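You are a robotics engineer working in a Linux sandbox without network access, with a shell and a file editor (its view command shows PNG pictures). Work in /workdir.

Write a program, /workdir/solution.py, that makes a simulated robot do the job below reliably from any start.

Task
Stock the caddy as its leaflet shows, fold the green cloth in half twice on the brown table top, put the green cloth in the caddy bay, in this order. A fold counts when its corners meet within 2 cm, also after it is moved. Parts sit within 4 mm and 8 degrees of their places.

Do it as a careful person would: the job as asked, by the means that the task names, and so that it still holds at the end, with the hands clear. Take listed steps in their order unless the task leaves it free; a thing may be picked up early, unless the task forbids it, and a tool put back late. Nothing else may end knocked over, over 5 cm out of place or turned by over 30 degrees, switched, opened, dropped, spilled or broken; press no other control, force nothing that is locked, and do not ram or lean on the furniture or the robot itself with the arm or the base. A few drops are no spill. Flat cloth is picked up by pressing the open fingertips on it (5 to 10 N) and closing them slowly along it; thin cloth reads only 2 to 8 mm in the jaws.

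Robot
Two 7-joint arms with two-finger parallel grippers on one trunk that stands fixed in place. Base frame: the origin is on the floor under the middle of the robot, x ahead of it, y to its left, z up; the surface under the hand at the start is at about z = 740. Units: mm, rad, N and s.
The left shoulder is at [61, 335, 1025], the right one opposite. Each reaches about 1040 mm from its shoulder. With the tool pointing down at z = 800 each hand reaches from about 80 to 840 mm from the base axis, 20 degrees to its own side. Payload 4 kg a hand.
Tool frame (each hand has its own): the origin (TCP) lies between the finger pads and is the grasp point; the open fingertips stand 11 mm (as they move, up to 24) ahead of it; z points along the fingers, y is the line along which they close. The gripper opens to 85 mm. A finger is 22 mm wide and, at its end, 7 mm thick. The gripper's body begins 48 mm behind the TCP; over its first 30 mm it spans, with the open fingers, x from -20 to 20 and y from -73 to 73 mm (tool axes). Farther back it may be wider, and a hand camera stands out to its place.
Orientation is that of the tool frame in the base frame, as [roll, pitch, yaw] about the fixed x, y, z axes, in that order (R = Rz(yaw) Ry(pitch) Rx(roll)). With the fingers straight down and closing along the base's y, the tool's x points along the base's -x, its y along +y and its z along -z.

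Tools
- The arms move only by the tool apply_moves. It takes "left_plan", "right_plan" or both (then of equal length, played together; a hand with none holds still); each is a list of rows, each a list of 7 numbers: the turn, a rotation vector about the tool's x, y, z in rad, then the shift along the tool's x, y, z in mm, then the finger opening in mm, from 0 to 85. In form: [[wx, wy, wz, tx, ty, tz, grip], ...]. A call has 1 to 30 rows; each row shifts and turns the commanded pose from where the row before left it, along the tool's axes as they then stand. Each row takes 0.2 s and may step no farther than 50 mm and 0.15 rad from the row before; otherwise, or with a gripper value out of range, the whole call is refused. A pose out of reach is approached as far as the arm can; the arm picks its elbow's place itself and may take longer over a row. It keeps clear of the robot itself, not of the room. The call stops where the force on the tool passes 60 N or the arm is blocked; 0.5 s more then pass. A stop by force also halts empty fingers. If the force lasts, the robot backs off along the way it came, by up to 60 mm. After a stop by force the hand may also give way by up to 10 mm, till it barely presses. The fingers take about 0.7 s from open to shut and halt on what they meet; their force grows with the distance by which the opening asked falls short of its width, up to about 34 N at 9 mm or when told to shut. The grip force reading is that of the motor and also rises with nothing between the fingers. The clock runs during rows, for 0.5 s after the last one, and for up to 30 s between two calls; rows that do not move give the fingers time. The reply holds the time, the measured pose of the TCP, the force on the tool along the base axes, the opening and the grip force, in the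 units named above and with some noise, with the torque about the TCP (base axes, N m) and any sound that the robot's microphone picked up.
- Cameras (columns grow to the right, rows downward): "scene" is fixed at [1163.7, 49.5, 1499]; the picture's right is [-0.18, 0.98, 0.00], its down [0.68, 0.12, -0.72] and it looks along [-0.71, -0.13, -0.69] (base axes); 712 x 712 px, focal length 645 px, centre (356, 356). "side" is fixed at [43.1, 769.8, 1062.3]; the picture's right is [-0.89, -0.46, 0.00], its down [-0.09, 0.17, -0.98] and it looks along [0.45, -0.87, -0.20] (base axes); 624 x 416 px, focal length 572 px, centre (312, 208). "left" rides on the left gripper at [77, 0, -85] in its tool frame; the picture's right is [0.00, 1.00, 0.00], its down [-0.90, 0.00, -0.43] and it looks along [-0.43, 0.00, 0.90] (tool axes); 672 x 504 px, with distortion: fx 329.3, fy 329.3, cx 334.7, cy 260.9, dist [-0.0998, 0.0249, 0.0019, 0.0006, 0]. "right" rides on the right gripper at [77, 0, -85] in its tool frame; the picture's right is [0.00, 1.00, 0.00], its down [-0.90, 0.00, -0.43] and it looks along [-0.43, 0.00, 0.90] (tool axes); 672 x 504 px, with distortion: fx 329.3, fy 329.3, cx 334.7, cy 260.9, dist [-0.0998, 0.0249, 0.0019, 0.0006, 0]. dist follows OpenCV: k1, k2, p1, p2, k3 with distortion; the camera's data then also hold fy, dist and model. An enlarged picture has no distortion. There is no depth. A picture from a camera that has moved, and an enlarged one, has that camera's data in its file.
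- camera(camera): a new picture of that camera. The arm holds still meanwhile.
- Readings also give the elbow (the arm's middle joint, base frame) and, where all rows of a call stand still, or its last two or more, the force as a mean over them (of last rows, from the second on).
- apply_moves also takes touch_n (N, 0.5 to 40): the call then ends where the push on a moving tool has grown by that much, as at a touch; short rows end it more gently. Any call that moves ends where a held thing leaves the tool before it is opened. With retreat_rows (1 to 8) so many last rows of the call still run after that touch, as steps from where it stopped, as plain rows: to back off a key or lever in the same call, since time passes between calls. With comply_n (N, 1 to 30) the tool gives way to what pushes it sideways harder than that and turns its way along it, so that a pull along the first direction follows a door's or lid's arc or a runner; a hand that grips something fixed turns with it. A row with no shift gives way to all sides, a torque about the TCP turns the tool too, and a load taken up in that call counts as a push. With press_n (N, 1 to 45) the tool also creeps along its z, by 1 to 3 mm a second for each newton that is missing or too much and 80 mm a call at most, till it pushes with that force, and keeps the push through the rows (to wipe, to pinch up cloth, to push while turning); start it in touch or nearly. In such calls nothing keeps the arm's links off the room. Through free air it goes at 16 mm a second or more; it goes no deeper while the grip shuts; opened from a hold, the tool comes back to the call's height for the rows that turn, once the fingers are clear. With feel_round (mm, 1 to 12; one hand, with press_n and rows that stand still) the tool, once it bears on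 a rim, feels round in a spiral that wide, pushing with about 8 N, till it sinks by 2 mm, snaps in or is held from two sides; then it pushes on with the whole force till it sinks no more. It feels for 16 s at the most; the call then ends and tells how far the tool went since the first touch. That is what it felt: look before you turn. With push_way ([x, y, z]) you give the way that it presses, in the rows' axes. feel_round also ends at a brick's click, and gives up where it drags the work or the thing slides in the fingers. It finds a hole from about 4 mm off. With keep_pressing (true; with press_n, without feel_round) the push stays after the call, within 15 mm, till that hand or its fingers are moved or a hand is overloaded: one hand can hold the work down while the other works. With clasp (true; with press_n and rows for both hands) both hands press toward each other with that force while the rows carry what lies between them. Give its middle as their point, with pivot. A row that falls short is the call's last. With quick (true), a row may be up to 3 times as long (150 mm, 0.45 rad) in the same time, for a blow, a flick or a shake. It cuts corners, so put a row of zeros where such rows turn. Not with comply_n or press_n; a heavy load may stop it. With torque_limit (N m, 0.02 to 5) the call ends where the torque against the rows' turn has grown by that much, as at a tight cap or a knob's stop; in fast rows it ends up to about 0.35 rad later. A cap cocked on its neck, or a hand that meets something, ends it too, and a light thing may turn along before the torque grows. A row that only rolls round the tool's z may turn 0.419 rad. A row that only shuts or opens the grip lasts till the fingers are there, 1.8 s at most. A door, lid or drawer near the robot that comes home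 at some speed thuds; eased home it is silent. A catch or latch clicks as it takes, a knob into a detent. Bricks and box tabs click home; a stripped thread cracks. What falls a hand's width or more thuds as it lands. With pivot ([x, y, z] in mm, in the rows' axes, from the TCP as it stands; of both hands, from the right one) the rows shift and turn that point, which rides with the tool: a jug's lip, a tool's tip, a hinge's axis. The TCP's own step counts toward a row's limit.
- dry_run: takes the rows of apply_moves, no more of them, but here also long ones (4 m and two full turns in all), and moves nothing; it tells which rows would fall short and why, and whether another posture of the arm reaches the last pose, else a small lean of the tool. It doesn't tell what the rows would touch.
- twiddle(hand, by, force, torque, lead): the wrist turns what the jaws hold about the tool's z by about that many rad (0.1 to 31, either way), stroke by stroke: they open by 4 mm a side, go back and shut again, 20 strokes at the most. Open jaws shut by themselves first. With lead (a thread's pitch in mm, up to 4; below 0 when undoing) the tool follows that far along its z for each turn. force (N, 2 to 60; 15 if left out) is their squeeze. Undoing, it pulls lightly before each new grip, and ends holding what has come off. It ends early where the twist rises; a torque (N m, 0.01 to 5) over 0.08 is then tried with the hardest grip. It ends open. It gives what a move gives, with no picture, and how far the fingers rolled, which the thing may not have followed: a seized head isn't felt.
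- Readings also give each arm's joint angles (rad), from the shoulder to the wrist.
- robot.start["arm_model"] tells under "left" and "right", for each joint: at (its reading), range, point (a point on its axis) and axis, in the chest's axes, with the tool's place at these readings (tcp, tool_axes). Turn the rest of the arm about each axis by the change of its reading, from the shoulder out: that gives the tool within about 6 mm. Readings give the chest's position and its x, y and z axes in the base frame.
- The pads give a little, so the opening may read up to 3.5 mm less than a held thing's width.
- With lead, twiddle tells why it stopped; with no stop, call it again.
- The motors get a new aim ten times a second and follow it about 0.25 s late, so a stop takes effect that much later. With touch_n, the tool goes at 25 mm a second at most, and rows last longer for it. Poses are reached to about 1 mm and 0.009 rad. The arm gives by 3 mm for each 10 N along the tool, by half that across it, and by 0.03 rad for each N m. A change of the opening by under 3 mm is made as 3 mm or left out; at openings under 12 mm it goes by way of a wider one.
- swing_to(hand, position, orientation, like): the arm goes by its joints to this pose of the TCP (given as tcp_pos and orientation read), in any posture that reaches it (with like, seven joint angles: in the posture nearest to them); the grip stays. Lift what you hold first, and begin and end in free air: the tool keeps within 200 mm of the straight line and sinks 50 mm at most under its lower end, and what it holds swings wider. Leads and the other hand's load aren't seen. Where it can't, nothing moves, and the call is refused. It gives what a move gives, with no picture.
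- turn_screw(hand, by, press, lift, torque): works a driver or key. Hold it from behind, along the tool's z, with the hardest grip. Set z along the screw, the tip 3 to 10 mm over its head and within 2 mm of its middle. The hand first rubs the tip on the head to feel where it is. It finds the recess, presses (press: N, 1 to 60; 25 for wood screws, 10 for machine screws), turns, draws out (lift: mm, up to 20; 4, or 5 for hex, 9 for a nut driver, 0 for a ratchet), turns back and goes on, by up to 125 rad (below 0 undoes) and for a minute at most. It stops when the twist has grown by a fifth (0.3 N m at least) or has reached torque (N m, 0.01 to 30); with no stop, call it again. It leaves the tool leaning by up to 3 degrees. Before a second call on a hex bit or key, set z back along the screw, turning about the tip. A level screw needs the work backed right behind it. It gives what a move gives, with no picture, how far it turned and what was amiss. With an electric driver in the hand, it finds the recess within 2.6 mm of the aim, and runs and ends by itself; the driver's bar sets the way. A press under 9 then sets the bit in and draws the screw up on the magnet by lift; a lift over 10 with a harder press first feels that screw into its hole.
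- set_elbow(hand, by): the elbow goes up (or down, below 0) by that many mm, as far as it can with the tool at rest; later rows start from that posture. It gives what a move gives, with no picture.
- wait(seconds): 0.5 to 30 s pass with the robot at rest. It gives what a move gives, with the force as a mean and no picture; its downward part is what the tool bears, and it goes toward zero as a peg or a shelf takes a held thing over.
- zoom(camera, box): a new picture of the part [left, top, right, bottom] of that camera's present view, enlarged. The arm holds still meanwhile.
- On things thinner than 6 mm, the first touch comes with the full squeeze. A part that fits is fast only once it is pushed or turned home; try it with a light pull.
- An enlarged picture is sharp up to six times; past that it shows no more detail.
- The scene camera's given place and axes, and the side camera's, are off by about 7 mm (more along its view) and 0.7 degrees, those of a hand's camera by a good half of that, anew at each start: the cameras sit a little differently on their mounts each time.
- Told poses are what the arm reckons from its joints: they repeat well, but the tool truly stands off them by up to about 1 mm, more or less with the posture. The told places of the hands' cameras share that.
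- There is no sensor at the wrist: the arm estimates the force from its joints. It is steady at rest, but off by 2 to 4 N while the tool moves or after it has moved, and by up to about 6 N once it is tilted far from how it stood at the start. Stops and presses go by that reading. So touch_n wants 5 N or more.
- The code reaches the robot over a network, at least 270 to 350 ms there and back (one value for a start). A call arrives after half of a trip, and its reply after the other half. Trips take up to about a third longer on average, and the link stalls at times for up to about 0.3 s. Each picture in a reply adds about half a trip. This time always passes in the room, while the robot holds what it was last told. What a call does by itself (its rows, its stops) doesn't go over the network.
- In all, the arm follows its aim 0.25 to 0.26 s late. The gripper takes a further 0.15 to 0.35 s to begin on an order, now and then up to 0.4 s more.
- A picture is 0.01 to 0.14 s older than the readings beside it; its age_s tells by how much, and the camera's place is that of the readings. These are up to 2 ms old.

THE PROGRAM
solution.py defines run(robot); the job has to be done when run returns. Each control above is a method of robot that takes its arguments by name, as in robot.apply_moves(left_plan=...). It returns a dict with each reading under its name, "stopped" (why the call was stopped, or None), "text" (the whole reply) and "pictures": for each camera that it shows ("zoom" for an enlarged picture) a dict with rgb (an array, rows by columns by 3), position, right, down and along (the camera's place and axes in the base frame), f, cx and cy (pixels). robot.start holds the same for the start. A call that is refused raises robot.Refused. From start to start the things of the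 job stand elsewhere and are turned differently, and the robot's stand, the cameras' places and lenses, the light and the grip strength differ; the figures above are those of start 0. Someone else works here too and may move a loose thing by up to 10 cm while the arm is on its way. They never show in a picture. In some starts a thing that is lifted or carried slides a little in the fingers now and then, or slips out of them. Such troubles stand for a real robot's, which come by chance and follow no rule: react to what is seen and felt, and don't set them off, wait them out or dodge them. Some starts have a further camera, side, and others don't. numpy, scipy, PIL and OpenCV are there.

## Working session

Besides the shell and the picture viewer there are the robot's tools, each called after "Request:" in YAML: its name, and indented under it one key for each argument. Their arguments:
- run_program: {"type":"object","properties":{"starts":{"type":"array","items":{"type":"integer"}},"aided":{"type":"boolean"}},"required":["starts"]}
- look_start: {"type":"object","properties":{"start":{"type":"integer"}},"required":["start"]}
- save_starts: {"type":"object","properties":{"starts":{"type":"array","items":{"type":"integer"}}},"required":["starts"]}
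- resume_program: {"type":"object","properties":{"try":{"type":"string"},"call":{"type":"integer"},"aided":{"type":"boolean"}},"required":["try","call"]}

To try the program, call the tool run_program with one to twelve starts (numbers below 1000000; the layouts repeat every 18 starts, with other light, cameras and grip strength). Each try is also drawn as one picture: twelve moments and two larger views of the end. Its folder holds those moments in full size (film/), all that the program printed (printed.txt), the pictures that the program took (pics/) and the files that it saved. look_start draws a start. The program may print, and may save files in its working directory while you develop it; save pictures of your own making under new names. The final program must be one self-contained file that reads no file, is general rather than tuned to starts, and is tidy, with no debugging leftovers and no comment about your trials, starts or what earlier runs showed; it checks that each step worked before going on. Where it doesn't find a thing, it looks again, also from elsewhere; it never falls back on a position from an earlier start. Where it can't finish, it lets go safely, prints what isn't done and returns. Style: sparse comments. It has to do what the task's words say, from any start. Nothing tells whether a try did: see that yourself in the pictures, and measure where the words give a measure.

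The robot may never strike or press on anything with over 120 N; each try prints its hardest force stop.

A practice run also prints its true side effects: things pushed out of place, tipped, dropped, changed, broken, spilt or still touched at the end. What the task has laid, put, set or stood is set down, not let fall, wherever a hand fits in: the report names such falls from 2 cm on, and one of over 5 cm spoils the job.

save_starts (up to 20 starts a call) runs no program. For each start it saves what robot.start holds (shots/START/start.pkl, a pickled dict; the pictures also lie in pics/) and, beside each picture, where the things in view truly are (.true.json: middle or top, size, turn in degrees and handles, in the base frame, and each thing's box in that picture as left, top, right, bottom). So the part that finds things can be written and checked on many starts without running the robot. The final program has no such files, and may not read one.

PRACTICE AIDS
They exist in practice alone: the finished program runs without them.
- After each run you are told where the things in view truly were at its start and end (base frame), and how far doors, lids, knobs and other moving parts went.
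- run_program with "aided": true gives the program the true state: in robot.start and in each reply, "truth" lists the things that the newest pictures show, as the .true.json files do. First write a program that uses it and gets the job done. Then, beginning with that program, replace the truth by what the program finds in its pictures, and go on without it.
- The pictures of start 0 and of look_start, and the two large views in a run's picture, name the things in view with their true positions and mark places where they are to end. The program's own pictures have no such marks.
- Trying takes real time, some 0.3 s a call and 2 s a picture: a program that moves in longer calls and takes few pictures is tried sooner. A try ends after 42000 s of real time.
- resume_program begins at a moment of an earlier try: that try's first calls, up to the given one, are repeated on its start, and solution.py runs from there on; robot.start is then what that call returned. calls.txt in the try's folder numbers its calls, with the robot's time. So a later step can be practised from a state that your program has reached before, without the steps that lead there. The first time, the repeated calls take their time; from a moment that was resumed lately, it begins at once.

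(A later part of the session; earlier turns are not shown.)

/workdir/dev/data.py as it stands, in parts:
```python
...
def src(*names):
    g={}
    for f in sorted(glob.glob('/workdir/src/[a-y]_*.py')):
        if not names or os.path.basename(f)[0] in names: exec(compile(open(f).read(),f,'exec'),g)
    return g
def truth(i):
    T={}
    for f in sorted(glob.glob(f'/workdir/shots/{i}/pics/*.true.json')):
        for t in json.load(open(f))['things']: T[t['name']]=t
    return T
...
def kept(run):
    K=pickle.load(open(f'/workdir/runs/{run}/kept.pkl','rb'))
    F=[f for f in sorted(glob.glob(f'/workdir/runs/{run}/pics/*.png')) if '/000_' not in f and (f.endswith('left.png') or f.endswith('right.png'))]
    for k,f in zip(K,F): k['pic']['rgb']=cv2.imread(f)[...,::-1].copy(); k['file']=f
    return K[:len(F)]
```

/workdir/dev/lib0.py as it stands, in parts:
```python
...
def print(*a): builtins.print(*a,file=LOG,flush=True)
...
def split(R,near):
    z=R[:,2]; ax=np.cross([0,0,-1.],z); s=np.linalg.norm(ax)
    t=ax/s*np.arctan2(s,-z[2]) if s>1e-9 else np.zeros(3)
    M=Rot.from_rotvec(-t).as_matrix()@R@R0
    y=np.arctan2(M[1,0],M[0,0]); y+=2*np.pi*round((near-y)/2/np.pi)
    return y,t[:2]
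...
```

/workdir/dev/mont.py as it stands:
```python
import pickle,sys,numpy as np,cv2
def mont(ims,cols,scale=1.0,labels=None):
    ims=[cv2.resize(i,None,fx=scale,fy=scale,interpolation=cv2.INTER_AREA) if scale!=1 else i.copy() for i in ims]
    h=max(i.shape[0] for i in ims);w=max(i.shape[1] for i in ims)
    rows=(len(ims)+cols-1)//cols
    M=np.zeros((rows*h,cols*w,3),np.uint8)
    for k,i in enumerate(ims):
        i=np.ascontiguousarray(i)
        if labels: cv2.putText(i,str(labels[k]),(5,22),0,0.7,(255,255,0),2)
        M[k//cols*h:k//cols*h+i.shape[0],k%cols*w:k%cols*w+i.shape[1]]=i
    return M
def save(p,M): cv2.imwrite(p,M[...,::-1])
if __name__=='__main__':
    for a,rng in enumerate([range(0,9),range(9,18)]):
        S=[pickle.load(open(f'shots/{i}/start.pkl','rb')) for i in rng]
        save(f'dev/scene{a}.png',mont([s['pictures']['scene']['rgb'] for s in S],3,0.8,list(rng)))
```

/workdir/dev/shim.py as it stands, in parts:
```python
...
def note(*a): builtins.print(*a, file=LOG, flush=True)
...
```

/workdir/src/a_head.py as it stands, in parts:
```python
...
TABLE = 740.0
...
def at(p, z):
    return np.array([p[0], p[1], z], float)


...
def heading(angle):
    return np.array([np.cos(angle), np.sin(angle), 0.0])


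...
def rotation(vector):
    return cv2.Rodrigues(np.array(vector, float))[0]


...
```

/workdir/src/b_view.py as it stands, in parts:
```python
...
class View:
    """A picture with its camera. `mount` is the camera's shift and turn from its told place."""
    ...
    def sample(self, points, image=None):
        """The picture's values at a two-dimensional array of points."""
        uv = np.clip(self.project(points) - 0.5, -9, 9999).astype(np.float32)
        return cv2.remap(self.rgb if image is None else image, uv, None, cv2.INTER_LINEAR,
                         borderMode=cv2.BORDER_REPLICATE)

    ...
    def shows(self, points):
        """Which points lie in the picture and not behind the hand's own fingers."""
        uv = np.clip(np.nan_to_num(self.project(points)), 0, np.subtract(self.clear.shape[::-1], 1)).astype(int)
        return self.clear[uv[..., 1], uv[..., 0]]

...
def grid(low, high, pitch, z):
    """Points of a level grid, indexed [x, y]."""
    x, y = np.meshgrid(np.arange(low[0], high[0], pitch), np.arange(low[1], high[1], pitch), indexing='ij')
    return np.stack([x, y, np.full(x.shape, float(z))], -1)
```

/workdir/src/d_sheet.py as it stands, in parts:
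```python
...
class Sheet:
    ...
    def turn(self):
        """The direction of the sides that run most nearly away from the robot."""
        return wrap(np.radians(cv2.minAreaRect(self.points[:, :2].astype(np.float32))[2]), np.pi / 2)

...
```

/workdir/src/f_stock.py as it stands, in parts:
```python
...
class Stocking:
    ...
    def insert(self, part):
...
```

View /workdir/start0/pics/000_scene.png

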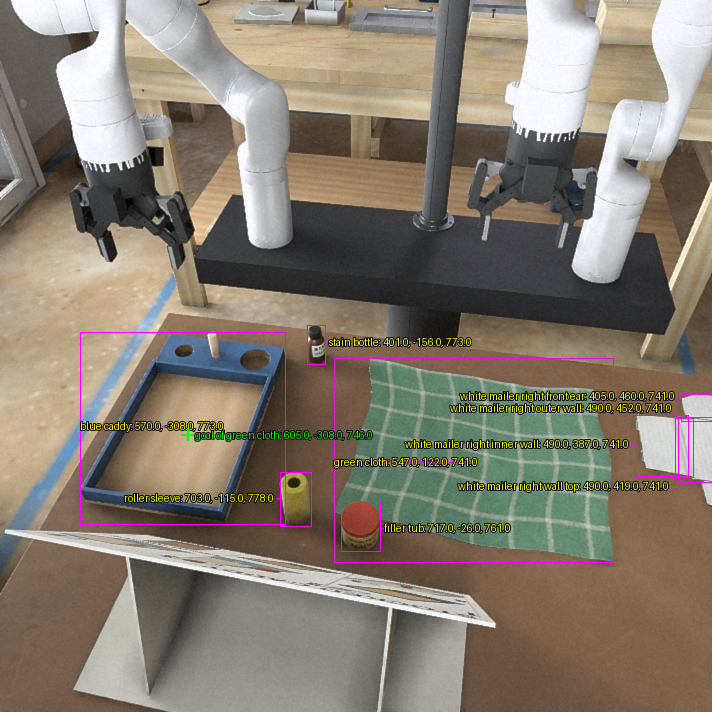

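```bash
cd /workdir; cat dev/data.py dev/tab.py; python3 dev/tab.py; python3 - <<'E'
import sys; sys.path.insert(0,'dev')
from data import *
import json
T=truth(0)
for k,v in T.items(): print(k, json.dumps(v)[:700])
E
ls runs/017_start108 runs/019*
```

```text
import json,glob,pickle,numpy as np,cv2,sys,os
np.set_printoptions(precision=2,suppress=True,linewidth=200)
sys.path.insert(0,'/workdir/dev')
from mont import mont,save
def src(*names):
    g={}
    for f in sorted(glob.glob('/workdir/src/[a-y]_*.py')):
        if not names or os.path.basename(f)[0] in names: exec(compile(open(f).read(),f,'exec'),g)
    return g
def truth(i):
    T={}
    for f in sorted(glob.glob(f'/workdir/shots/{i}/pics/*.true.json')):
        for t in json.load(open(f))['things']: T[t['name']]=t
    return T
def start(i): return pickle.load(open(f'/workdir/shots/{i}/start.pkl','rb'))
def load(f):
    j=json.load(open(f[:-4]+'.json')); p={k:(np.array(v) if isinstance(v,list) else v) for k,v in j.items()}
    p['rgb']=cv2.imread(f)[...,::-1].copy(); return p
def kept(run):
    K=pickle.load(open(f'/workdir/runs/{run}/kept.pkl','rb'))
    F=[f for f in sorted(glob.glob(f'/workdir/runs/{run}/pics/*.png')) if '/000_' not in f and (f.endswith('left.png') or f.endswith('right.png'))]
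    for k,f in zip(K,F): k['pic']['rgb']=cv2.imread(f)[...,::-1].copy(); k['file']=f
    return K[:len(F)]
import json,glob,pickle,numpy as np
for i in range(18):
    T={}
    for f in sorted(glob.glob(f'shots/{i}/pics/*.true.json')):
        for t in json.load(open(f))['things']: T[t['name']]=t
    s=pickle.load(open(f'shots/{i}/start.pkl','rb'))
    print(i,list(s['pictures']),s['left_tcp_pos'],s['right_tcp_pos'],s['chest position'],s['left_orientation'],s['right_orientation'])
    for n in ['blue caddy','filler tub','roller sleeve','stain bottle']:
        t=T.get(n); print('    ',n,t and (t['centre'],t['size'],t['yaw']),end='')
    print()
    t=T['green cloth'];c=np.array(t['own_corners']);print('    cloth',t['own_corners'],np.linalg.norm(c-np.roll(c,1,0),axis=1).round())
    print('    ',T['brown table top']['top'],T['brown table top']['yaw'],T['caddy bay']['top'],[ (n,T[n].get('centre')) for n in T if 'mailer' not in n and n not in ['blue caddy','filler tub','roller sleeve','stain bottle','green cloth','brown table top','caddy bay']])
0 ['scene', 'right', 'left', 'side'] [440.1, 132.9, 1047.4] [520.9, -349.9, 1010.4] [0.0, 0.2, 1024.8] [-3.141, 0.0, 3.142] [3.142, 0.002, -3.141]
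     blue caddy ([570.0, -308.0, 773.0], [200.0, 325.0, 67.0], -90.0)     filler tub ([717.0, -26.0, 761.0], [49.0, 49.0, 42.0], 116.0)     roller sleeve ([703.0, -115.0, 778.0], [35.0, 33.0, 76.0], -26.0)     stain bottle ([401.0, -156.0, 773.0], [29.0, 29.0, 66.0], 150.0)
    cloth [[386.0, -67.0, 741.0], [691.0, -67.0, 741.0], [699.0, 298.0, 741.0], [394.0, 298.0, 741.0]] [365. 305. 365. 305.]
     [680.0, 225.0, 740.0] -90.0 [605.0, -308.0, 746.0] []
1 ['scene', 'right', 'left', 'side'] [513.4, 178.3, 1006.1] [435.7, -146.8, 1084.2] [-0.2, -0.1, 1024.7] [3.141, 0.0, -3.142] [-3.141, 0.0, 3.14]
     blue caddy ([617.0, -214.0, 773.0], [200.0, 325.0, 67.0], -86.0)     filler tub ([536.0, -36.0, 761.0], [49.0, 49.0, 42.0], -29.0)     roller sleeve ([692.0, -16.0, 778.0], [35.0, 33.0, 76.0], 94.0)     stain bottle ([608.0, -17.0, 773.0], [29.0, 29.0, 66.0], 150.0)
    cloth [[555.0, 15.0, 741.0], [810.0, 69.0, 741.0], [796.0, 417.0, 742.0], [495.0, 374.0, 741.0]] [364. 261. 348. 304.]
     [780.0, 325.0, 740.0] -90.0 [652.0, -211.0, 746.0] []
2 ['scene', 'right', 'left', 'side'] [451.7, 83.9, 1089.0] [506.3, -384.5, 1058.3] [0.2, -0.0, 1025.0] [-3.14, 0.0, 3.141] [-3.142, 0.001, -3.142]
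     blue caddy ([559.0, -338.0, 773.0], [200.0, 325.0, 67.0], 87.0)     filler tub ([486.0, -115.0, 761.0], [49.0, 49.0, 42.0], -24.0)     roller sleeve ([725.0, -141.0, 778.0], [35.0, 33.0, 76.0], 81.0)     stain bottle ([561.0, -146.0, 773.0], [29.0, 29.0, 66.0], -150.0)
    cloth [[332.0, -22.0, 741.0], [630.0, -87.0, 741.0], [716.0, 267.0, 741.0], [418.0, 332.0, 741.0]] [364. 305. 364. 305.]
     [680.0, 225.0, 740.0] -90.0 [524.0, -336.0, 746.0] []
3 ['scene', 'right', 'left', 'side'] [518.2, 166.7, 1015.7] [576.1, -394.7, 998.7] [0.0, 0.1, 1024.8] [-3.14, 0.002, -3.136] [-3.141, 0.0, -3.141]
     blue caddy ([586.0, -272.0, 773.0], [200.0, 325.0, 67.0], 98.0)     filler tub ([480.0, -79.0, 761.0], [49.0, 49.0, 42.0], -69.0)     roller sleeve ([788.0, -63.0, 778.0], [35.0, 33.0, 76.0], -115.0)     stain bottle ([580.0, -102.0, 773.0], [29.0, 29.0, 66.0], 115.0)
    cloth [[400.0, -44.0, 741.0], [705.0, -30.0, 741.0], [697.0, 334.0, 741.0], [393.0, 321.0, 741.0]] [365. 305. 364. 304.]
     [730.0, 275.0, 740.0] -90.0 [551.0, -276.0, 746.0] []
4 ['scene', 'right', 'left', 'side'] [450.7, 90.9, 1085.2] [453.5, -433.4, 1060.1] [-0.0, -0.1, 1024.8] [3.14, 0.0, -3.141] [-3.14, 0.002, -3.14]
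     blue caddy ([513.0, -364.0, 773.0], [200.0, 325.0, 67.0], -91.0)     filler tub ([706.0, -125.0, 761.0], [49.0, 49.0, 42.0], 80.0)     roller sleeve ([653.0, -205.0, 778.0], [35.0, 33.0, 76.0], -27.0)     stain bottle ([496.0, -170.0, 773.0], [29.0, 29.0, 66.0], 81.0)
    cloth [[415.0, -83.0, 741.0], [719.0, -98.0, 741.0], [746.0, 266.0, 741.0], [441.0, 281.0, 741.0]] [365. 304. 365. 305.]
     [680.0, 175.0, 740.0] -90.0 [548.0, -364.0, 746.0] []
5 ['scene', 'right', 'left', 'side'] [506.7, 197.1, 997.4] [485.0, -245.1, 1073.8] [0.0, -0.0, 1024.8] [3.141, 0.004, -3.141] [-3.141, 0.0, -3.142]
     blue caddy ([610.0, -221.0, 773.0], [200.0, 325.0, 67.0], -94.0)     filler tub ([632.0, -48.0, 761.0], [49.0, 49.0, 42.0], -83.0)     roller sleeve ([514.0, -35.0, 778.0], [35.0, 33.0, 76.0], -174.0)     stain bottle ([711.0, -20.0, 773.0], [29.0, 29.0, 66.0], -94.0)
    cloth [[412.0, 51.0, 741.0], [717.0, 53.0, 741.0], [723.0, 418.0, 741.0], [418.0, 415.0, 741.0]] [364. 305. 365. 305.]
     [730.0, 325.0, 740.0] -90.0 [645.0, -223.0, 746.0] [('leaflet', [905.0, 70.0, 873.0])]
6 ['scene', 'right', 'left', 'side'] [375.8, 17.7, 991.0] [500.3, -379.3, 989.4] [0.1, 0.1, 1024.8] [-3.141, 0.0, 3.14] [-3.14, 0.002, -3.141]
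     blue caddy ([521.0, -358.0, 773.0], [200.0, 325.0, 67.0], -84.0)     filler tub ([379.0, -185.0, 761.0], [49.0, 49.0, 42.0], -3.0)     roller sleeve ([668.0, -193.0, 778.0], [35.0, 33.0, 76.0], 33.0)     stain bottle ([540.0, -196.0, 773.0], [29.0, 29.0, 66.0], -97.0)
    cloth [[371.0, -101.0, 741.0], [676.0, -91.0, 741.0], [672.0, 273.0, 741.0], [368.0, 263.0, 741.0]] [364. 305. 364. 304.]
     [680.0, 175.0, 740.0] -90.0 [556.0, -354.0, 746.0] []
7 ['scene', 'right', 'left', 'side'] [497.6, 218.4, 982.2] [496.2, -221.1, 1035.0] [-0.1, -0.0, 1024.9] [-3.142, 0.002, -3.14] [3.14, 0.0, -3.14]
     blue caddy ([538.0, -224.0, 773.0], [200.0, 325.0, 67.0], -89.0)     filler tub ([614.0, -35.0, 761.0], [49.0, 49.0, 42.0], -85.0)     roller sleeve ([734.0, -25.0, 778.0], [35.0, 33.0, 76.0], 23.0)     stain bottle ([514.0, -86.0, 773.0], [29.0, 29.0, 66.0], -84.0)
    cloth [[389.0, 3.0, 741.0], [694.0, 13.0, 741.0], [690.0, 377.0, 741.0], [386.0, 368.0, 741.0]] [365. 305. 364. 304.]
     [680.0, 325.0, 740.0] -90.0 [573.0, -223.0, 746.0] [('leaflet', [873.0, 107.0, 873.0])]
8 ['scene', 'right', 'left', 'side'] [450.5, 91.1, 1072.9] [508.1, -367.2, 1019.1] [-0.1, 0.1, 1024.8] [-3.141, -0.002, -3.14] [3.142, -0.001, -3.141]
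     blue caddy ([556.0, -333.0, 773.0], [200.0, 325.0, 67.0], -90.0)     filler tub ([455.0, -171.0, 761.0], [49.0, 49.0, 42.0], -71.0)     roller sleeve ([569.0, -161.0, 778.0], [35.0, 33.0, 76.0], -18.0)     stain bottle ([690.0, -115.0, 773.0], [29.0, 29.0, 66.0], -45.0)
    cloth [[397.0, -77.0, 741.0], [700.0, -40.0, 741.0], [664.0, 323.0, 741.0], [361.0, 286.0, 741.0]] [365. 305. 365. 305.]
     [680.0, 225.0, 740.0] -90.0 [591.0, -334.0, 746.0] []
9 ['scene', 'right', 'left', 'side'] [456.5, 55.9, 982.8] [441.3, -317.7, 1054.5] [-0.1, -0.2, 1024.8] [3.141, 0.0, -3.14] [-3.141, 0.0, 3.142]
     blue caddy ([604.0, -321.0, 773.0], [200.0, 325.0, 67.0], -92.0)     filler tub ([782.0, -122.0, 761.0], [49.0, 49.0, 42.0], 38.0)     roller sleeve ([479.0, -118.0, 778.0], [35.0, 33.0, 76.0], 3.0)     stain bottle ([594.0, -117.0, 773.0], [29.0, 29.0, 66.0], 131.0)
    cloth [[485.0, -100.0, 741.0], [780.0, -24.0, 741.0], [697.0, 331.0, 741.0], [402.0, 255.0, 741.0]] [365. 305. 365. 305.]
     [730.0, 225.0, 740.0] -90.0 [639.0, -322.0, 746.0] []
10 ['scene', 'right', 'left', 'side'] [453.2, 77.1, 1070.7] [464.0, -283.8, 1057.1] [-0.1, -0.0, 1024.9] [-3.141, 0.0, 3.142] [-3.142, 0.0, 3.141]
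     blue caddy ([553.0, -318.0, 773.0], [200.0, 325.0, 67.0], -89.0)     filler tub ([372.0, -129.0, 761.0], [49.0, 49.0, 42.0], 5.0)     roller sleeve ([582.0, -113.0, 778.0], [35.0, 33.0, 76.0], -75.0)     stain bottle ([433.0, -138.0, 773.0], [29.0, 29.0, 66.0], -106.0)
    cloth [[371.0, -24.0, 741.0], [676.0, -41.0, 741.0], [705.0, 323.0, 741.0], [400.0, 340.0, 741.0]] [365. 305. 365. 305.]
     [680.0, 225.0, 740.0] -90.0 [588.0, -318.0, 746.0] []
11 ['scene', 'right', 'left', 'side'] [375.8, -6.0, 1084.5] [541.3, -418.6, 1010.5] [0.2, -0.1, 1024.8] [3.138, 0.005, -3.139] [3.142, 0.0, 3.141]
     blue caddy ([550.0, -361.0, 773.0], [200.0, 325.0, 67.0], -89.0)     filler tub ([467.0, -205.0, 761.0], [49.0, 49.0, 42.0], -88.0)     roller sleeve ([606.0, -198.0, 778.0], [35.0, 33.0, 76.0], -101.0)     stain bottle ([400.0, -214.0, 773.0], [29.0, 29.0, 66.0], 140.0)
    cloth [[424.0, -119.0, 741.0], [724.0, -66.0, 741.0], [670.0, 294.0, 741.0], [369.0, 242.0, 741.0]] [365. 305. 364. 305.]
     [680.0, 175.0, 740.0] -90.0 [585.0, -360.0, 746.0] []
12 ['scene', 'right', 'left', 'side'] [534.2, 100.2, 1018.5] [536.8, -324.7, 1001.1] [-0.1, 0.0, 1024.8] [3.14, 0.0, -3.14] [-3.142, 0.0, 3.141]
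     blue caddy ([587.0, -319.0, 773.0], [200.0, 325.0, 67.0], -94.0)     filler tub ([425.0, -130.0, 761.0], [49.0, 49.0, 42.0], 13.0)     roller sleeve ([685.0, -116.0, 778.0], [35.0, 33.0, 76.0], 152.0)     stain bottle ([605.0, -159.0, 773.0], [29.0, 29.0, 66.0], -123.0)
    cloth [[426.0, -71.0, 741.0], [722.0, 0.0, 741.0], [646.0, 356.0, 741.0], [349.0, 286.0, 741.0]] [365. 304. 364. 305.]
     [680.0, 225.0, 740.0] -90.0 [622.0, -321.0, 746.0] [('leaflet', [903.0, -122.0, 873.0])]
13 ['scene', 'right', 'left', 'side'] [375.4, 28.8, 1031.5] [508.6, -367.0, 996.1] [0.0, 0.1, 1024.9] [-3.142, 0.0, -3.14] [3.142, 0.002, 3.141]
     blue caddy ([600.0, -366.0, 773.0], [200.0, 325.0, 67.0], -93.0)     filler tub ([566.0, -213.0, 761.0], [49.0, 49.0, 42.0], -97.0)     roller sleeve ([642.0, -174.0, 778.0], [35.0, 33.0, 76.0], 138.0)     stain bottle ([476.0, -199.0, 773.0], [29.0, 29.0, 66.0], 135.0)
    cloth [[454.0, -102.0, 741.0], [756.0, -57.0, 741.0], [711.0, 305.0, 741.0], [409.0, 260.0, 741.0]] [365. 305. 365. 305.]
     [730.0, 175.0, 740.0] -90.0 [635.0, -368.0, 746.0] []
14 ['scene', 'right', 'left', 'side'] [512.3, 180.8, 1011.8] [481.8, -315.9, 999.8] [0.0, 0.1, 1024.9] [-3.142, 0.0, -3.142] [-3.141, 0.0, -3.141]
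     blue caddy ([668.0, -265.0, 773.0], [200.0, 325.0, 67.0], -90.0)     filler tub ([498.0, -110.0, 761.0], [49.0, 49.0, 42.0], -163.0)     roller sleeve ([829.0, -106.0, 778.0], [35.0, 33.0, 76.0], -6.0)     stain bottle ([622.0, -122.0, 773.0], [29.0, 29.0, 66.0], 12.0)
    cloth [[465.0, 0.0, 741.0], [769.0, 27.0, 741.0], [745.0, 391.0, 741.0], [441.0, 364.0, 741.0]] [365. 305. 365. 305.]
     [780.0, 275.0, 740.0] -90.0 [703.0, -266.0, 746.0] []
15 ['scene', 'right', 'left', 'side'] [431.6, 159.1, 1090.5] [458.5, -291.9, 1031.7] [-0.0, -0.0, 1024.8] [-3.14, 0.0, -3.138] [3.141, -0.001, 3.141]
     blue caddy ([571.0, -253.0, 773.0], [200.0, 325.0, 67.0], 90.0)     filler tub ([468.0, -81.0, 761.0], [49.0, 49.0, 42.0], -104.0)     roller sleeve ([541.0, -69.0, 778.0], [35.0, 33.0, 76.0], 39.0)     stain bottle ([703.0, -9.0, 774.0], [29.0, 29.0, 66.0], -43.0)
    cloth [[430.0, -8.0, 741.0], [734.0, -10.0, 741.0], [745.0, 354.0, 741.0], [442.0, 357.0, 741.0]] [365. 304. 364. 303.]
     [680.0, 275.0, 740.0] -90.0 [536.0, -253.0, 746.0] []
16 ['scene', 'right', 'left', 'side'] [453.3, 82.3, 1039.1] [438.9, -320.1, 1063.2] [0.1, 0.2, 1024.7] [-3.141, 0.0, -3.138] [-3.141, 0.0, -3.141]
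     blue caddy ([568.0, -298.0, 773.0], [200.0, 325.0, 67.0], -94.0)     filler tub ([510.0, -130.0, 761.0], [49.0, 49.0, 42.0], 78.0)     roller sleeve ([750.0, -70.0, 778.0], [35.0, 33.0, 76.0], -169.0)     stain bottle ([730.0, -134.0, 773.0], [29.0, 29.0, 66.0], -177.0)
    cloth [[452.0, -43.0, 741.0], [754.0, -1.0, 741.0], [712.0, 361.0, 741.0], [411.0, 318.0, 741.0]] [363. 305. 364. 304.]
     [730.0, 225.0, 740.0] -90.0 [603.0, -301.0, 746.0] []
17 ['scene', 'right', 'left', 'side'] [376.0, 10.0, 1021.6] [477.5, -417.0, 1036.9] [0.0, -0.1, 1025.0] [3.141, 0.0, -3.138] [-3.14, 0.002, -3.14]
     blue caddy ([545.0, -367.0, 773.0], [200.0, 325.0, 67.0], -89.0)     filler tub ([631.0, -197.0, 761.0], [49.0, 49.0, 42.0], 122.0)     roller sleeve ([479.0, -162.0, 778.0], [35.0, 33.0, 76.0], -133.0)     stain bottle ([405.0, -229.0, 773.0], [29.0, 29.0, 66.0], -40.0)
    cloth [[380.0, -107.0, 741.0], [684.0, -132.0, 741.0], [722.0, 231.0, 741.0], [418.0, 255.0, 741.0]] [364. 305. 365. 305.]
     [680.0, 175.0, 740.0] -90.0 [580.0, -367.0, 746.0] []
blue caddy {"name": "blue caddy", "centre": [570.0, -308.0, 773.0], "size": [200.0, 325.0, 67.0], "yaw": -90.0, "tilt": 0, "foot_top_z": [740.0, 807.0], "box": [234, 216, 410, 265]}
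filler tub {"name": "filler tub", "centre": [717.0, -26.0, 761.0], "size": [49.0, 49.0, 42.0], "yaw": 116.0, "tilt": 0, "foot_top_z": [740.0, 782.0], "box": [171, 246, 198, 275]}
roller sleeve {"name": "roller sleeve", "centre": [703.0, -115.0, 778.0], "size": [35.0, 33.0, 76.0], "yaw": -26.0, "tilt": 0, "foot_top_z": [740.0, 816.0], "box": [210, 221, 229, 263]}
stain bottle {"name": "stain bottle", "centre": [401.0, -156.0, 773.0], "size": [29.0, 29.0, 66.0], "yaw": 150.0, "tilt": 0, "foot_top_z": [740.0, 806.0], "box": [362, 239, 379, 278]}
green cloth {"name": "green cloth", "centre": [547.0, 122.0, 741.0], "corners": [[394.0, 298.0, 741.0], [386.0, -67.0, 741.0], [691.0, -67.0, 741.0], [699.0, 298.0, 741.0]], "top_z": 743.0, "own_corners": [[386.0, -67.0, 741.0], [691.0, -67.0, 741.0], [699.0, 298.0, 741.0], [394.0, 298.0, 741.0]], "lies_open": 1.0, "box": [40, 267, 359, 391]}
brown table top {"name": "brown table top", "top": [680.0, 225.0, 740.0], "size": [1330.0, 680.0], "yaw": -90.0}
caddy bay {"name": "caddy bay", "top": [605.0, -308.0, 746.0], "size": [188.0, 243.0], "yaw": -90.0}
white mailer right inner wall {"name": "white mailer right inner wall", "centre": [490.0, 387.0, 741.0], "handles": [[490.0, 366.0, 741.0]], "moves": "turns", "axis": [-1.0, 0.0, 0.0], "pivot": [490.0, 416.0, 741.0], "now": 0.0, "shut_open": [90.0, 0.0], "box": [42, 385, 156, 416]}
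white mailer right wall top {"name": "white mailer right wall top", "centre": [490.0, 419.0, 741.0], "moves": "turns", "axis": [-1.0, 0.0, 0.0], "pivot": [490.0, 423.0, 741.0], "now": 0.0, "shut_open": [90.0, 0.0], "box": [36, 409, 60, 416]}
white mailer right outer wall {"name": "white mailer right outer wall", "centre": [490.0, 452.0, 741.0], "moves": "turns", "axis": [-1.0, 0.0, 0.0], "pivot": [490.0, 482.0, 741.0], "now": -0.0, "shut_open": [90.0, 0.0], "box": [24, 411, 45, 416]}
white mailer right front ear {"name": "white mailer right front ear", "centre": [405.0, 460.0, 741.0], "handles": [[409.0, 441.0, 741.0]], "moves": "turns", "axis": [-1.0, 0.0, 0.0], "pivot": [403.0, 485.0, 741.0], "now": -0.0, "shut_open": [90.0, 0.0]}
runs/017_start108:
calls.txt
film
film.png
kept.pkl
log.txt
pics
printed.txt
solution.py

runs/019_start112:
calls.txt
film
film.png
log.txt
pics
printed.txt
solution.py
```

```bash
cd /workdir; cat dev/mont.py; grep -n "" runs/017_start108/log.txt | sed -n 1,70p | cut -c1-170; python3 - <<'E'
import sys; sys.path.insert(0,'dev')
from data import *
rows=[]
for r in ['017_start108','017_start109','017_start112','017_start122']:
    K=[k for k in kept(r) if k['hand']=='left'][:3]
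    rows.append(np.hstack([cv2.resize(k['pic']['rgb'][...,::-1],(448,336),interpolation=cv2.INTER_AREA) for k in K]))
cv2.imwrite('dev/a.png',np.vstack(rows))
E
```

```text
import pickle,sys,numpy as np,cv2
def mont(ims,cols,scale=1.0,labels=None):
    ims=[cv2.resize(i,None,fx=scale,fy=scale,interpolation=cv2.INTER_AREA) if scale!=1 else i.copy() for i in ims]
    h=max(i.shape[0] for i in ims);w=max(i.shape[1] for i in ims)
    rows=(len(ims)+cols-1)//cols
    M=np.zeros((rows*h,cols*w,3),np.uint8)
    for k,i in enumerate(ims):
        i=np.ascontiguousarray(i)
        if labels: cv2.putText(i,str(labels[k]),(5,22),0,0.7,(255,255,0),2)
        M[k//cols*h:k//cols*h+i.shape[0],k%cols*w:k%cols*w+i.shape[1]]=i
    return M
def save(p,M): cv2.imwrite(p,M[...,::-1])
if __name__=='__main__':
    for a,rng in enumerate([range(0,9),range(9,18)]):
        S=[pickle.load(open(f'shots/{i}/start.pkl','rb')) for i in rng]
        save(f'dev/scene{a}.png',mont([s['pictures']['scene']['rgb'] for s in S],3,0.8,list(rng)))
1:VAR 0 {} (41, 62, 0.04, 0, 10) (22, 40, 0.55, 52, 0)
2:    flat filler [0. 0. 1.] 0.96 1.38
3:    flat roller [0. 0. 1.] 0.83 1.28
4:    flat stain  [0. 0. 1.] 0.81 1.78
5:   spot [0. 0. 1.] filler pic 2 err [ 0.4 -2.6  0. ] tilt 0 t 26.3
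6:   spot [0. 0. 1.] roller pic 2 err [2.1 3.7 0. ] tilt 0 t 26.3
7:   spot [0. 0. 1.] stain  pic 2 err [-1.4 -2.8  0. ] tilt 0 t 26.3
8:  grasp merit 44
9:   measure 1.00 0.98 filler pic 3 err [-1.1 -1.4  0. ] tilt 0 t 35.7
10:   measure 1.00 0.97 filler pic 4 err [-1.6 -0.9  0. ] tilt 0 t 37.6
11:grip filler tub 48.6 26.3 tilt -0.3 yaw 5.76
12:   measure 1.00 0.98 filler pic 5 err [-1.2 -0.8  0. ] tilt 0 t 43.3
13:  route 11 13 14 14 14 14 42 43 43 43 41
14:  in hand [-0.4  0.   0.2] [ 0.3 -0.3 -0. ] 1.0 48.6
15:   held filler pic 6 err [ 1.  -2.2 -0.1] tilt 0 t 52.0
16:  caddy [ 1.5 -0.6  0. ]
17:  down False [-0.3  0.4  1. ] [1.6 1.  1.8]
18:  caddy [-0.3  0.5  0. ]
19:   sits 1.00 [-0.5  0.3 -0.1] filler pic 7 err [-0.1 -2.6 -0.1] tilt 0 t 58.4
20:  grasp merit 59
21:   measure 0.97 0.90 roller pic 8 err [-0.1  0.3  0. ] tilt 0 t 63.6
22:   measure 0.70 0.90 roller pic 9 err [0.2 0.3 0. ] tilt 0 t 65.2
23:grip roller sleeve 34.3 26.4 tilt 0.0 yaw 4.45
24:   measure 0.80 0.91 roller pic 10 err [-0.3 -0.1  0. ] tilt 0 t 71.4
25:  route 9 9 9 39 39 39 39 39 76 76 76
26:  in hand [-0.2 -0.   0. ] [ 0.2 -0.  -0. ] 1.02 34.3
27:   held roller pic 11 err [ 1.6 -1.  -0.5] tilt 0 t 75.6
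28:  caddy [0.4 0.7 0. ]
29:  down False [ 0.4  0.2 -0.2] [-0.2  1.5  3.2]
30:  caddy [-0.2 -0.1  0. ]
31:   sits 0.95 [-0.1  0.3 -1.4] roller pic 12 err [-0.1 -1.1 -1.4] tilt 0 t 83.7
32:  grasp merit 60
33:   measure 0.97 0.85 stain  pic 13 err [ 0.2 -0.8  0. ] tilt 0 t 86.8
34:   measure 0.98 0.87 stain  pic 14 err [ 0.7 -0.7  0. ] tilt 0 t 88.7
35:grip stain bottle 28.7 26.9 tilt 0.0 yaw 3.93
36:   measure 1.05 0.97 stain  pic 15 err [ 1.2 -0.3  0. ] tilt 0 t 95.4
37:  route 15 39 57 57 57 39 39 39 48 48 48
38:  in hand [-0.   0.  -0.4] [-0.   0.2 -0. ] 0.82 28.7
39:   held stain  pic 16 err [ 0.5 -0.1 -0.1] tilt 0 t 100.6
40:  caddy [0.1 1.1 0. ]
41:  down False [-0.   0.4 -0.2] [ 0.  -0.5  1.9]
42:  caddy [-0.5 -0.1  0. ]
43:   sits 1.00 [-0.5 -2.  -3.9] stain  pic 17 err [-0.3 -2.4 -3.9] tilt 0 t 107.0
44:stocked t 107.0 wall 449
45:cloth [-1.9 -0.5 -1.6 -2.2  1.  -2.4  1.5 -0.5] [ 0.  -0.5 -1.4  0.3  0.1  0.1]
46:plan 0.0 [-100.  360. -746.] [503.6  50.9   0. ] 399.12698336535044
47:  unmoved 5633 0.99994385 0.0
48:  unmoved 6546 0.945338 0.0
49:pinch left [548.1 276.2 765.4] F [-1.5 -0.1  8.1] w 2.8 4.1
50:pinch right [539.6 -25.1 765.1] F [0.  0.6 7.8] w 2.8 3.2
51:  eased [547.6 275.8 768.9] [-0.2 -0.7 -0.7]
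52:  eased [538.1 -26.6 767. ] [ 0.9  0.6 -0.5]
53:fold1 [[640, -146, 741], [640, -136, 743], [640, 228, 743], [639, 219, 742]] [ 10   9 365 364 374 355] 757.0 0.54 t 158.5 wall 963
54:strip 55918 [-152.8   12.5   -1.2    0.4    1.    -3.  -153.7    5.6]
55:  flap 132.71921931200947 old 135.80601297607868
56:pinch left [578.1 -97.4 765.6] F [ 0.  -3.7  9.6] w 7.3 17.7
57:  eased [576.8 -92.7 766.6] [ 1.5 -1.6 -0.1]
58:pinched [[634, -118, 743], [632, -118, 751], [640, 223, 743], [639, 215, 742]] [  8   8 333 341 341 333] 763.0 0.49 t 179.0 wall 1147
59:fold2 [[640, 212, 757], [639, 219, 749], [640, 223, 743], [639, 215, 742]] [11  8 15  7 18  8] 769.0 0.27 t 188.5 wall 1333
60:S13 [[641, 219, 755], [639, 219, 748], [640, 223, 743], [639, 215, 741]] [ 7  8 15  6 13  8] 766.0 0.28 t 195.6 wall 1376
61:pile 28908 [488.   43.1 648.2  39.4 641.2 220.3 487.3 227.9] [640.1 222.4 744. ]
62:  unmoved 3982 0.8583997 0.029134214
63:pinch left [521.2  61.1 767.5] F [-0.4 -1.1 11. ] w 4.9 17.4
64:pinch right [618.   56.5 767.9] F [-1.  -3.   8.8] w 3.8 9.3
65:  eased [516.6  61.8 771.2] [3.3 0.3 1.3]
66:  eased [615.7  54.7 771.5] [0.3 1.  0.1]
67:Apinch [[660, 205, 757], [638, 228, 749], [639, 232, 743], [638, 224, 742]] [33  8 33  7 37  8] 762.0 0.27 t 215.8 wall 1566
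68:  tips [529.1  65.6 751.1] [615.8  59.5 748. ]
69:  tilt 0.4
70:hung [[655, -14, 787], [620, -21, 760], [630, -24, 753], [636, -26, 760]] [45  9 35 13 43 17] 957.0 0.08 t 219.6 wall 1667
```

View /workdir/dev/a.png

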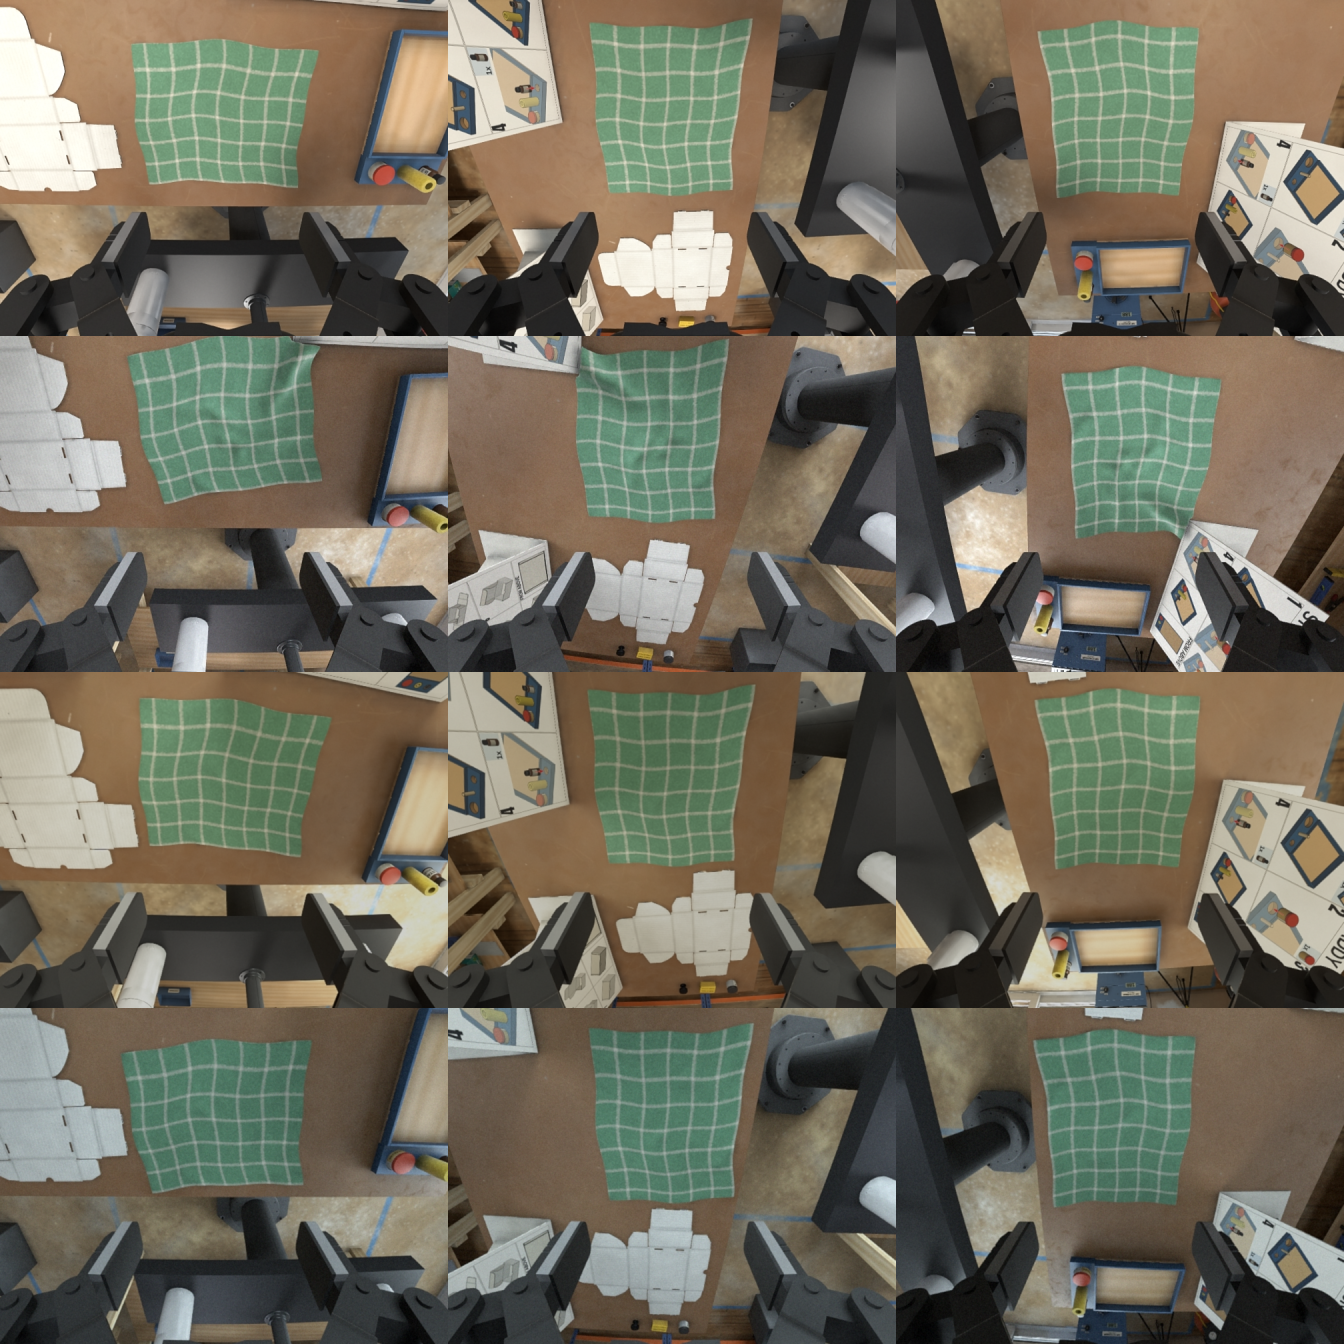

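```bash
cd /workdir; cat >> src/d_sheet.py <<'E'

def front_edge(views, cloth):
    """The table's edge between the cloth and the robot, a line that all views show: a point on it, and its normal."""
    best = (0, None, None)
    for turn in np.arange(-0.12, 0.121, 0.006):
        cells = at(cloth, 0) + grid((-380, -200), (-100, 200), 1, TABLE)[:, ::5] @ rotation(turn * Z).T
        scores = []
        for view in views:
            shades, shown = view.sample(cells, view.shades), view.shows(cells)
            brown = (view.sample(cells, view.hues[0]) > 0.08)[4:] & shown[4:] & shown[:-4]
            change = np.minimum(np.linalg.norm(shades[4:] - shades[:-4], axis=-1), 20)
            scores.append((change * brown).mean(1))
        score = np.prod(scores, 0)
        k = np.argmax(score)
        if score[k] > best[0]:
            near = slice(max(k - 4, 0), k + 5)
            best = (score[k], np.average(cells[2:-2, 40][near], 0, score[near]), heading(turn))
    note('  edge', round(best[0] ** (1 / 3), 1), best[1], best[2] * 57)  #dev
    return best[1:] if best[0] > 5 ** len(views) else None

E
cat > dev/t31.py <<'E'
import sys,time; sys.path.insert(0,'dev')
from data import *
g=src(); N=[]; g.update(note=lambda *a:N.append(a)); globals().update(g)
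for r in sorted(glob.glob('runs/01[3-7]*')):
    r=r[5:]
    try: K=[k for k in kept(r) if k['hand']=='left']
    except Exception as e: continue
    if len(K)<4: continue
    T=truth(int(r.split('start')[1])%18); m=K[3]['mount']
    V=[View(k['pic'],m,85) for k in K[:3]]; t=time.time()
    e=front_edge(V,np.array(T['green cloth']['centre']))
    print(r,N[-1][1],e and (round(e[0][0]-T['brown table top']['top'][0]+340,1),round(e[1][1]*57,1)),round(time.time()-t,1),end=' | ')
E
python3 dev/t31.py | sed 's/np.float64//g; s/np.float32//g'
```

```text
013_start37 12.3 ((-10.4), (0.3)) 0.3 | 013_start38 13.0 ((-8.8), (-0.3)) 0.4 | 013_start41 11.7 ((-8.9), (1.0)) 0.4 | 013_start43 15.4 ((-7.2), (-0.3)) 0.4 | 013_start45 13.9 ((-11.2), (-0.3)) 0.4 | 013_start48 13.4 ((-10.4), (0.3)) 0.4 | 013_start49 13.6 ((-8.8), (0.0)) 0.4 | 013_start50 10.6 ((-10.1), (0.3)) 0.4 | 013_start51 13.7 ((-11.1), (0.0)) 0.4 | 013_start53 14.2 ((-10.0), (0.3)) 0.4 | 014_start54 13.3 ((-9.2), (0.0)) 0.4 | 014_start55 12.1 ((-10.7), (0.3)) 0.4 | 014_start56 12.7 ((-8.1), (0.0)) 0.4 | 014_start57 14.7 ((-11.2), (0.0)) 0.3 | 014_start58 13.8 ((-8.8), (0.0)) 0.4 | 014_start59 11.6 ((-10.3), (0.0)) 0.3 | 014_start60 14.3 ((-9.9), (-0.3)) 0.3 | 014_start62 12.5 ((-9.6), (0.0)) 0.3 | 014_start64 13.3 ((-7.7), (0.0)) 0.3 | 014_start65 14.0 ((-8.7), (-0.3)) 0.3 | 014_start68 12.0 ((-7.9), (0.0)) 0.3 | 014_start70 12.9 ((-10.8), (0.0)) 0.3 | 015_start74 12.9 ((-6.9), (0.3)) 0.3 | 015_start75 13.9 ((-11.6), (0.3)) 0.3 | 015_start76 13.2 ((-9.2), (0.0)) 0.3 | 015_start77 11.9 ((-8.0), (0.3)) 0.3 | 015_start80 12.6 ((-8.1), (0.3)) 0.3 | 015_start81 13.9 ((-10.3), (0.0)) 0.3 | 015_start82 13.0 ((-9.4), (0.0)) 0.3 | 015_start83 12.8 ((-10.4), (0.0)) 0.3 | 015_start86 12.4 ((-11.2), (-0.3)) 0.3 | 016_start100 12.1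 ((-9.1), (0.3)) 0.3 | 016_start101 13.5 ((-10.5), (0.0)) 0.3 | 016_start104 12.3 ((-9.5), (-0.3)) 0.3 | 016_start106 13.1 ((-9.3), (0.3)) 0.3 | 016_start90 12.7 ((-9.8), (-0.7)) 0.3 | 016_start92 12.8 ((-7.4), (-0.3)) 0.3 | 016_start93 13.0 ((-10.7), (0.3)) 0.3 | 016_start94 13.7 ((-8.7), (0.0)) 0.3 | 016_start95 13.3 ((-8.0), (0.3)) 0.3 | 016_start96 13.9 ((-7.6), (0.3)) 0.3 | 016_start98 13.6 ((-8.8), (0.0)) 0.3 | 016_start99 13.8 ((-9.4), (0.0)) 0.3 | 017_start108 13.4 ((-10.1), (-0.3)) 0.3 | 017_start109 12.8 ((-10.5), (0.0)) 0.3 | 017_start110 12.9 ((-8.3), (-0.3)) 0.3 | 017_start112 14.5 ((-9.9), (-0.3)) 0.3 | 017_start113 11.2 ((-7.7), (0.0)) 0.3 | 017_start114 14.3 ((-9.3), (0.0)) 0.3 | 017_start116 13.1 ((-9.9), (0.0)) 0.3 | 017_start117 13.1 ((-7.3), (0.0)) 0.4 | 017_start119 13.7 ((-7.8), (0.3)) 0.4 | 017_start121 13.2 ((-7.9), (0.0)) 0.4 | 017_start122 12.1 ((-7.9), (0.0)) 0.3 | 017_start123 13.8 ((-10.5), (0.3)) 0.3 | 
```

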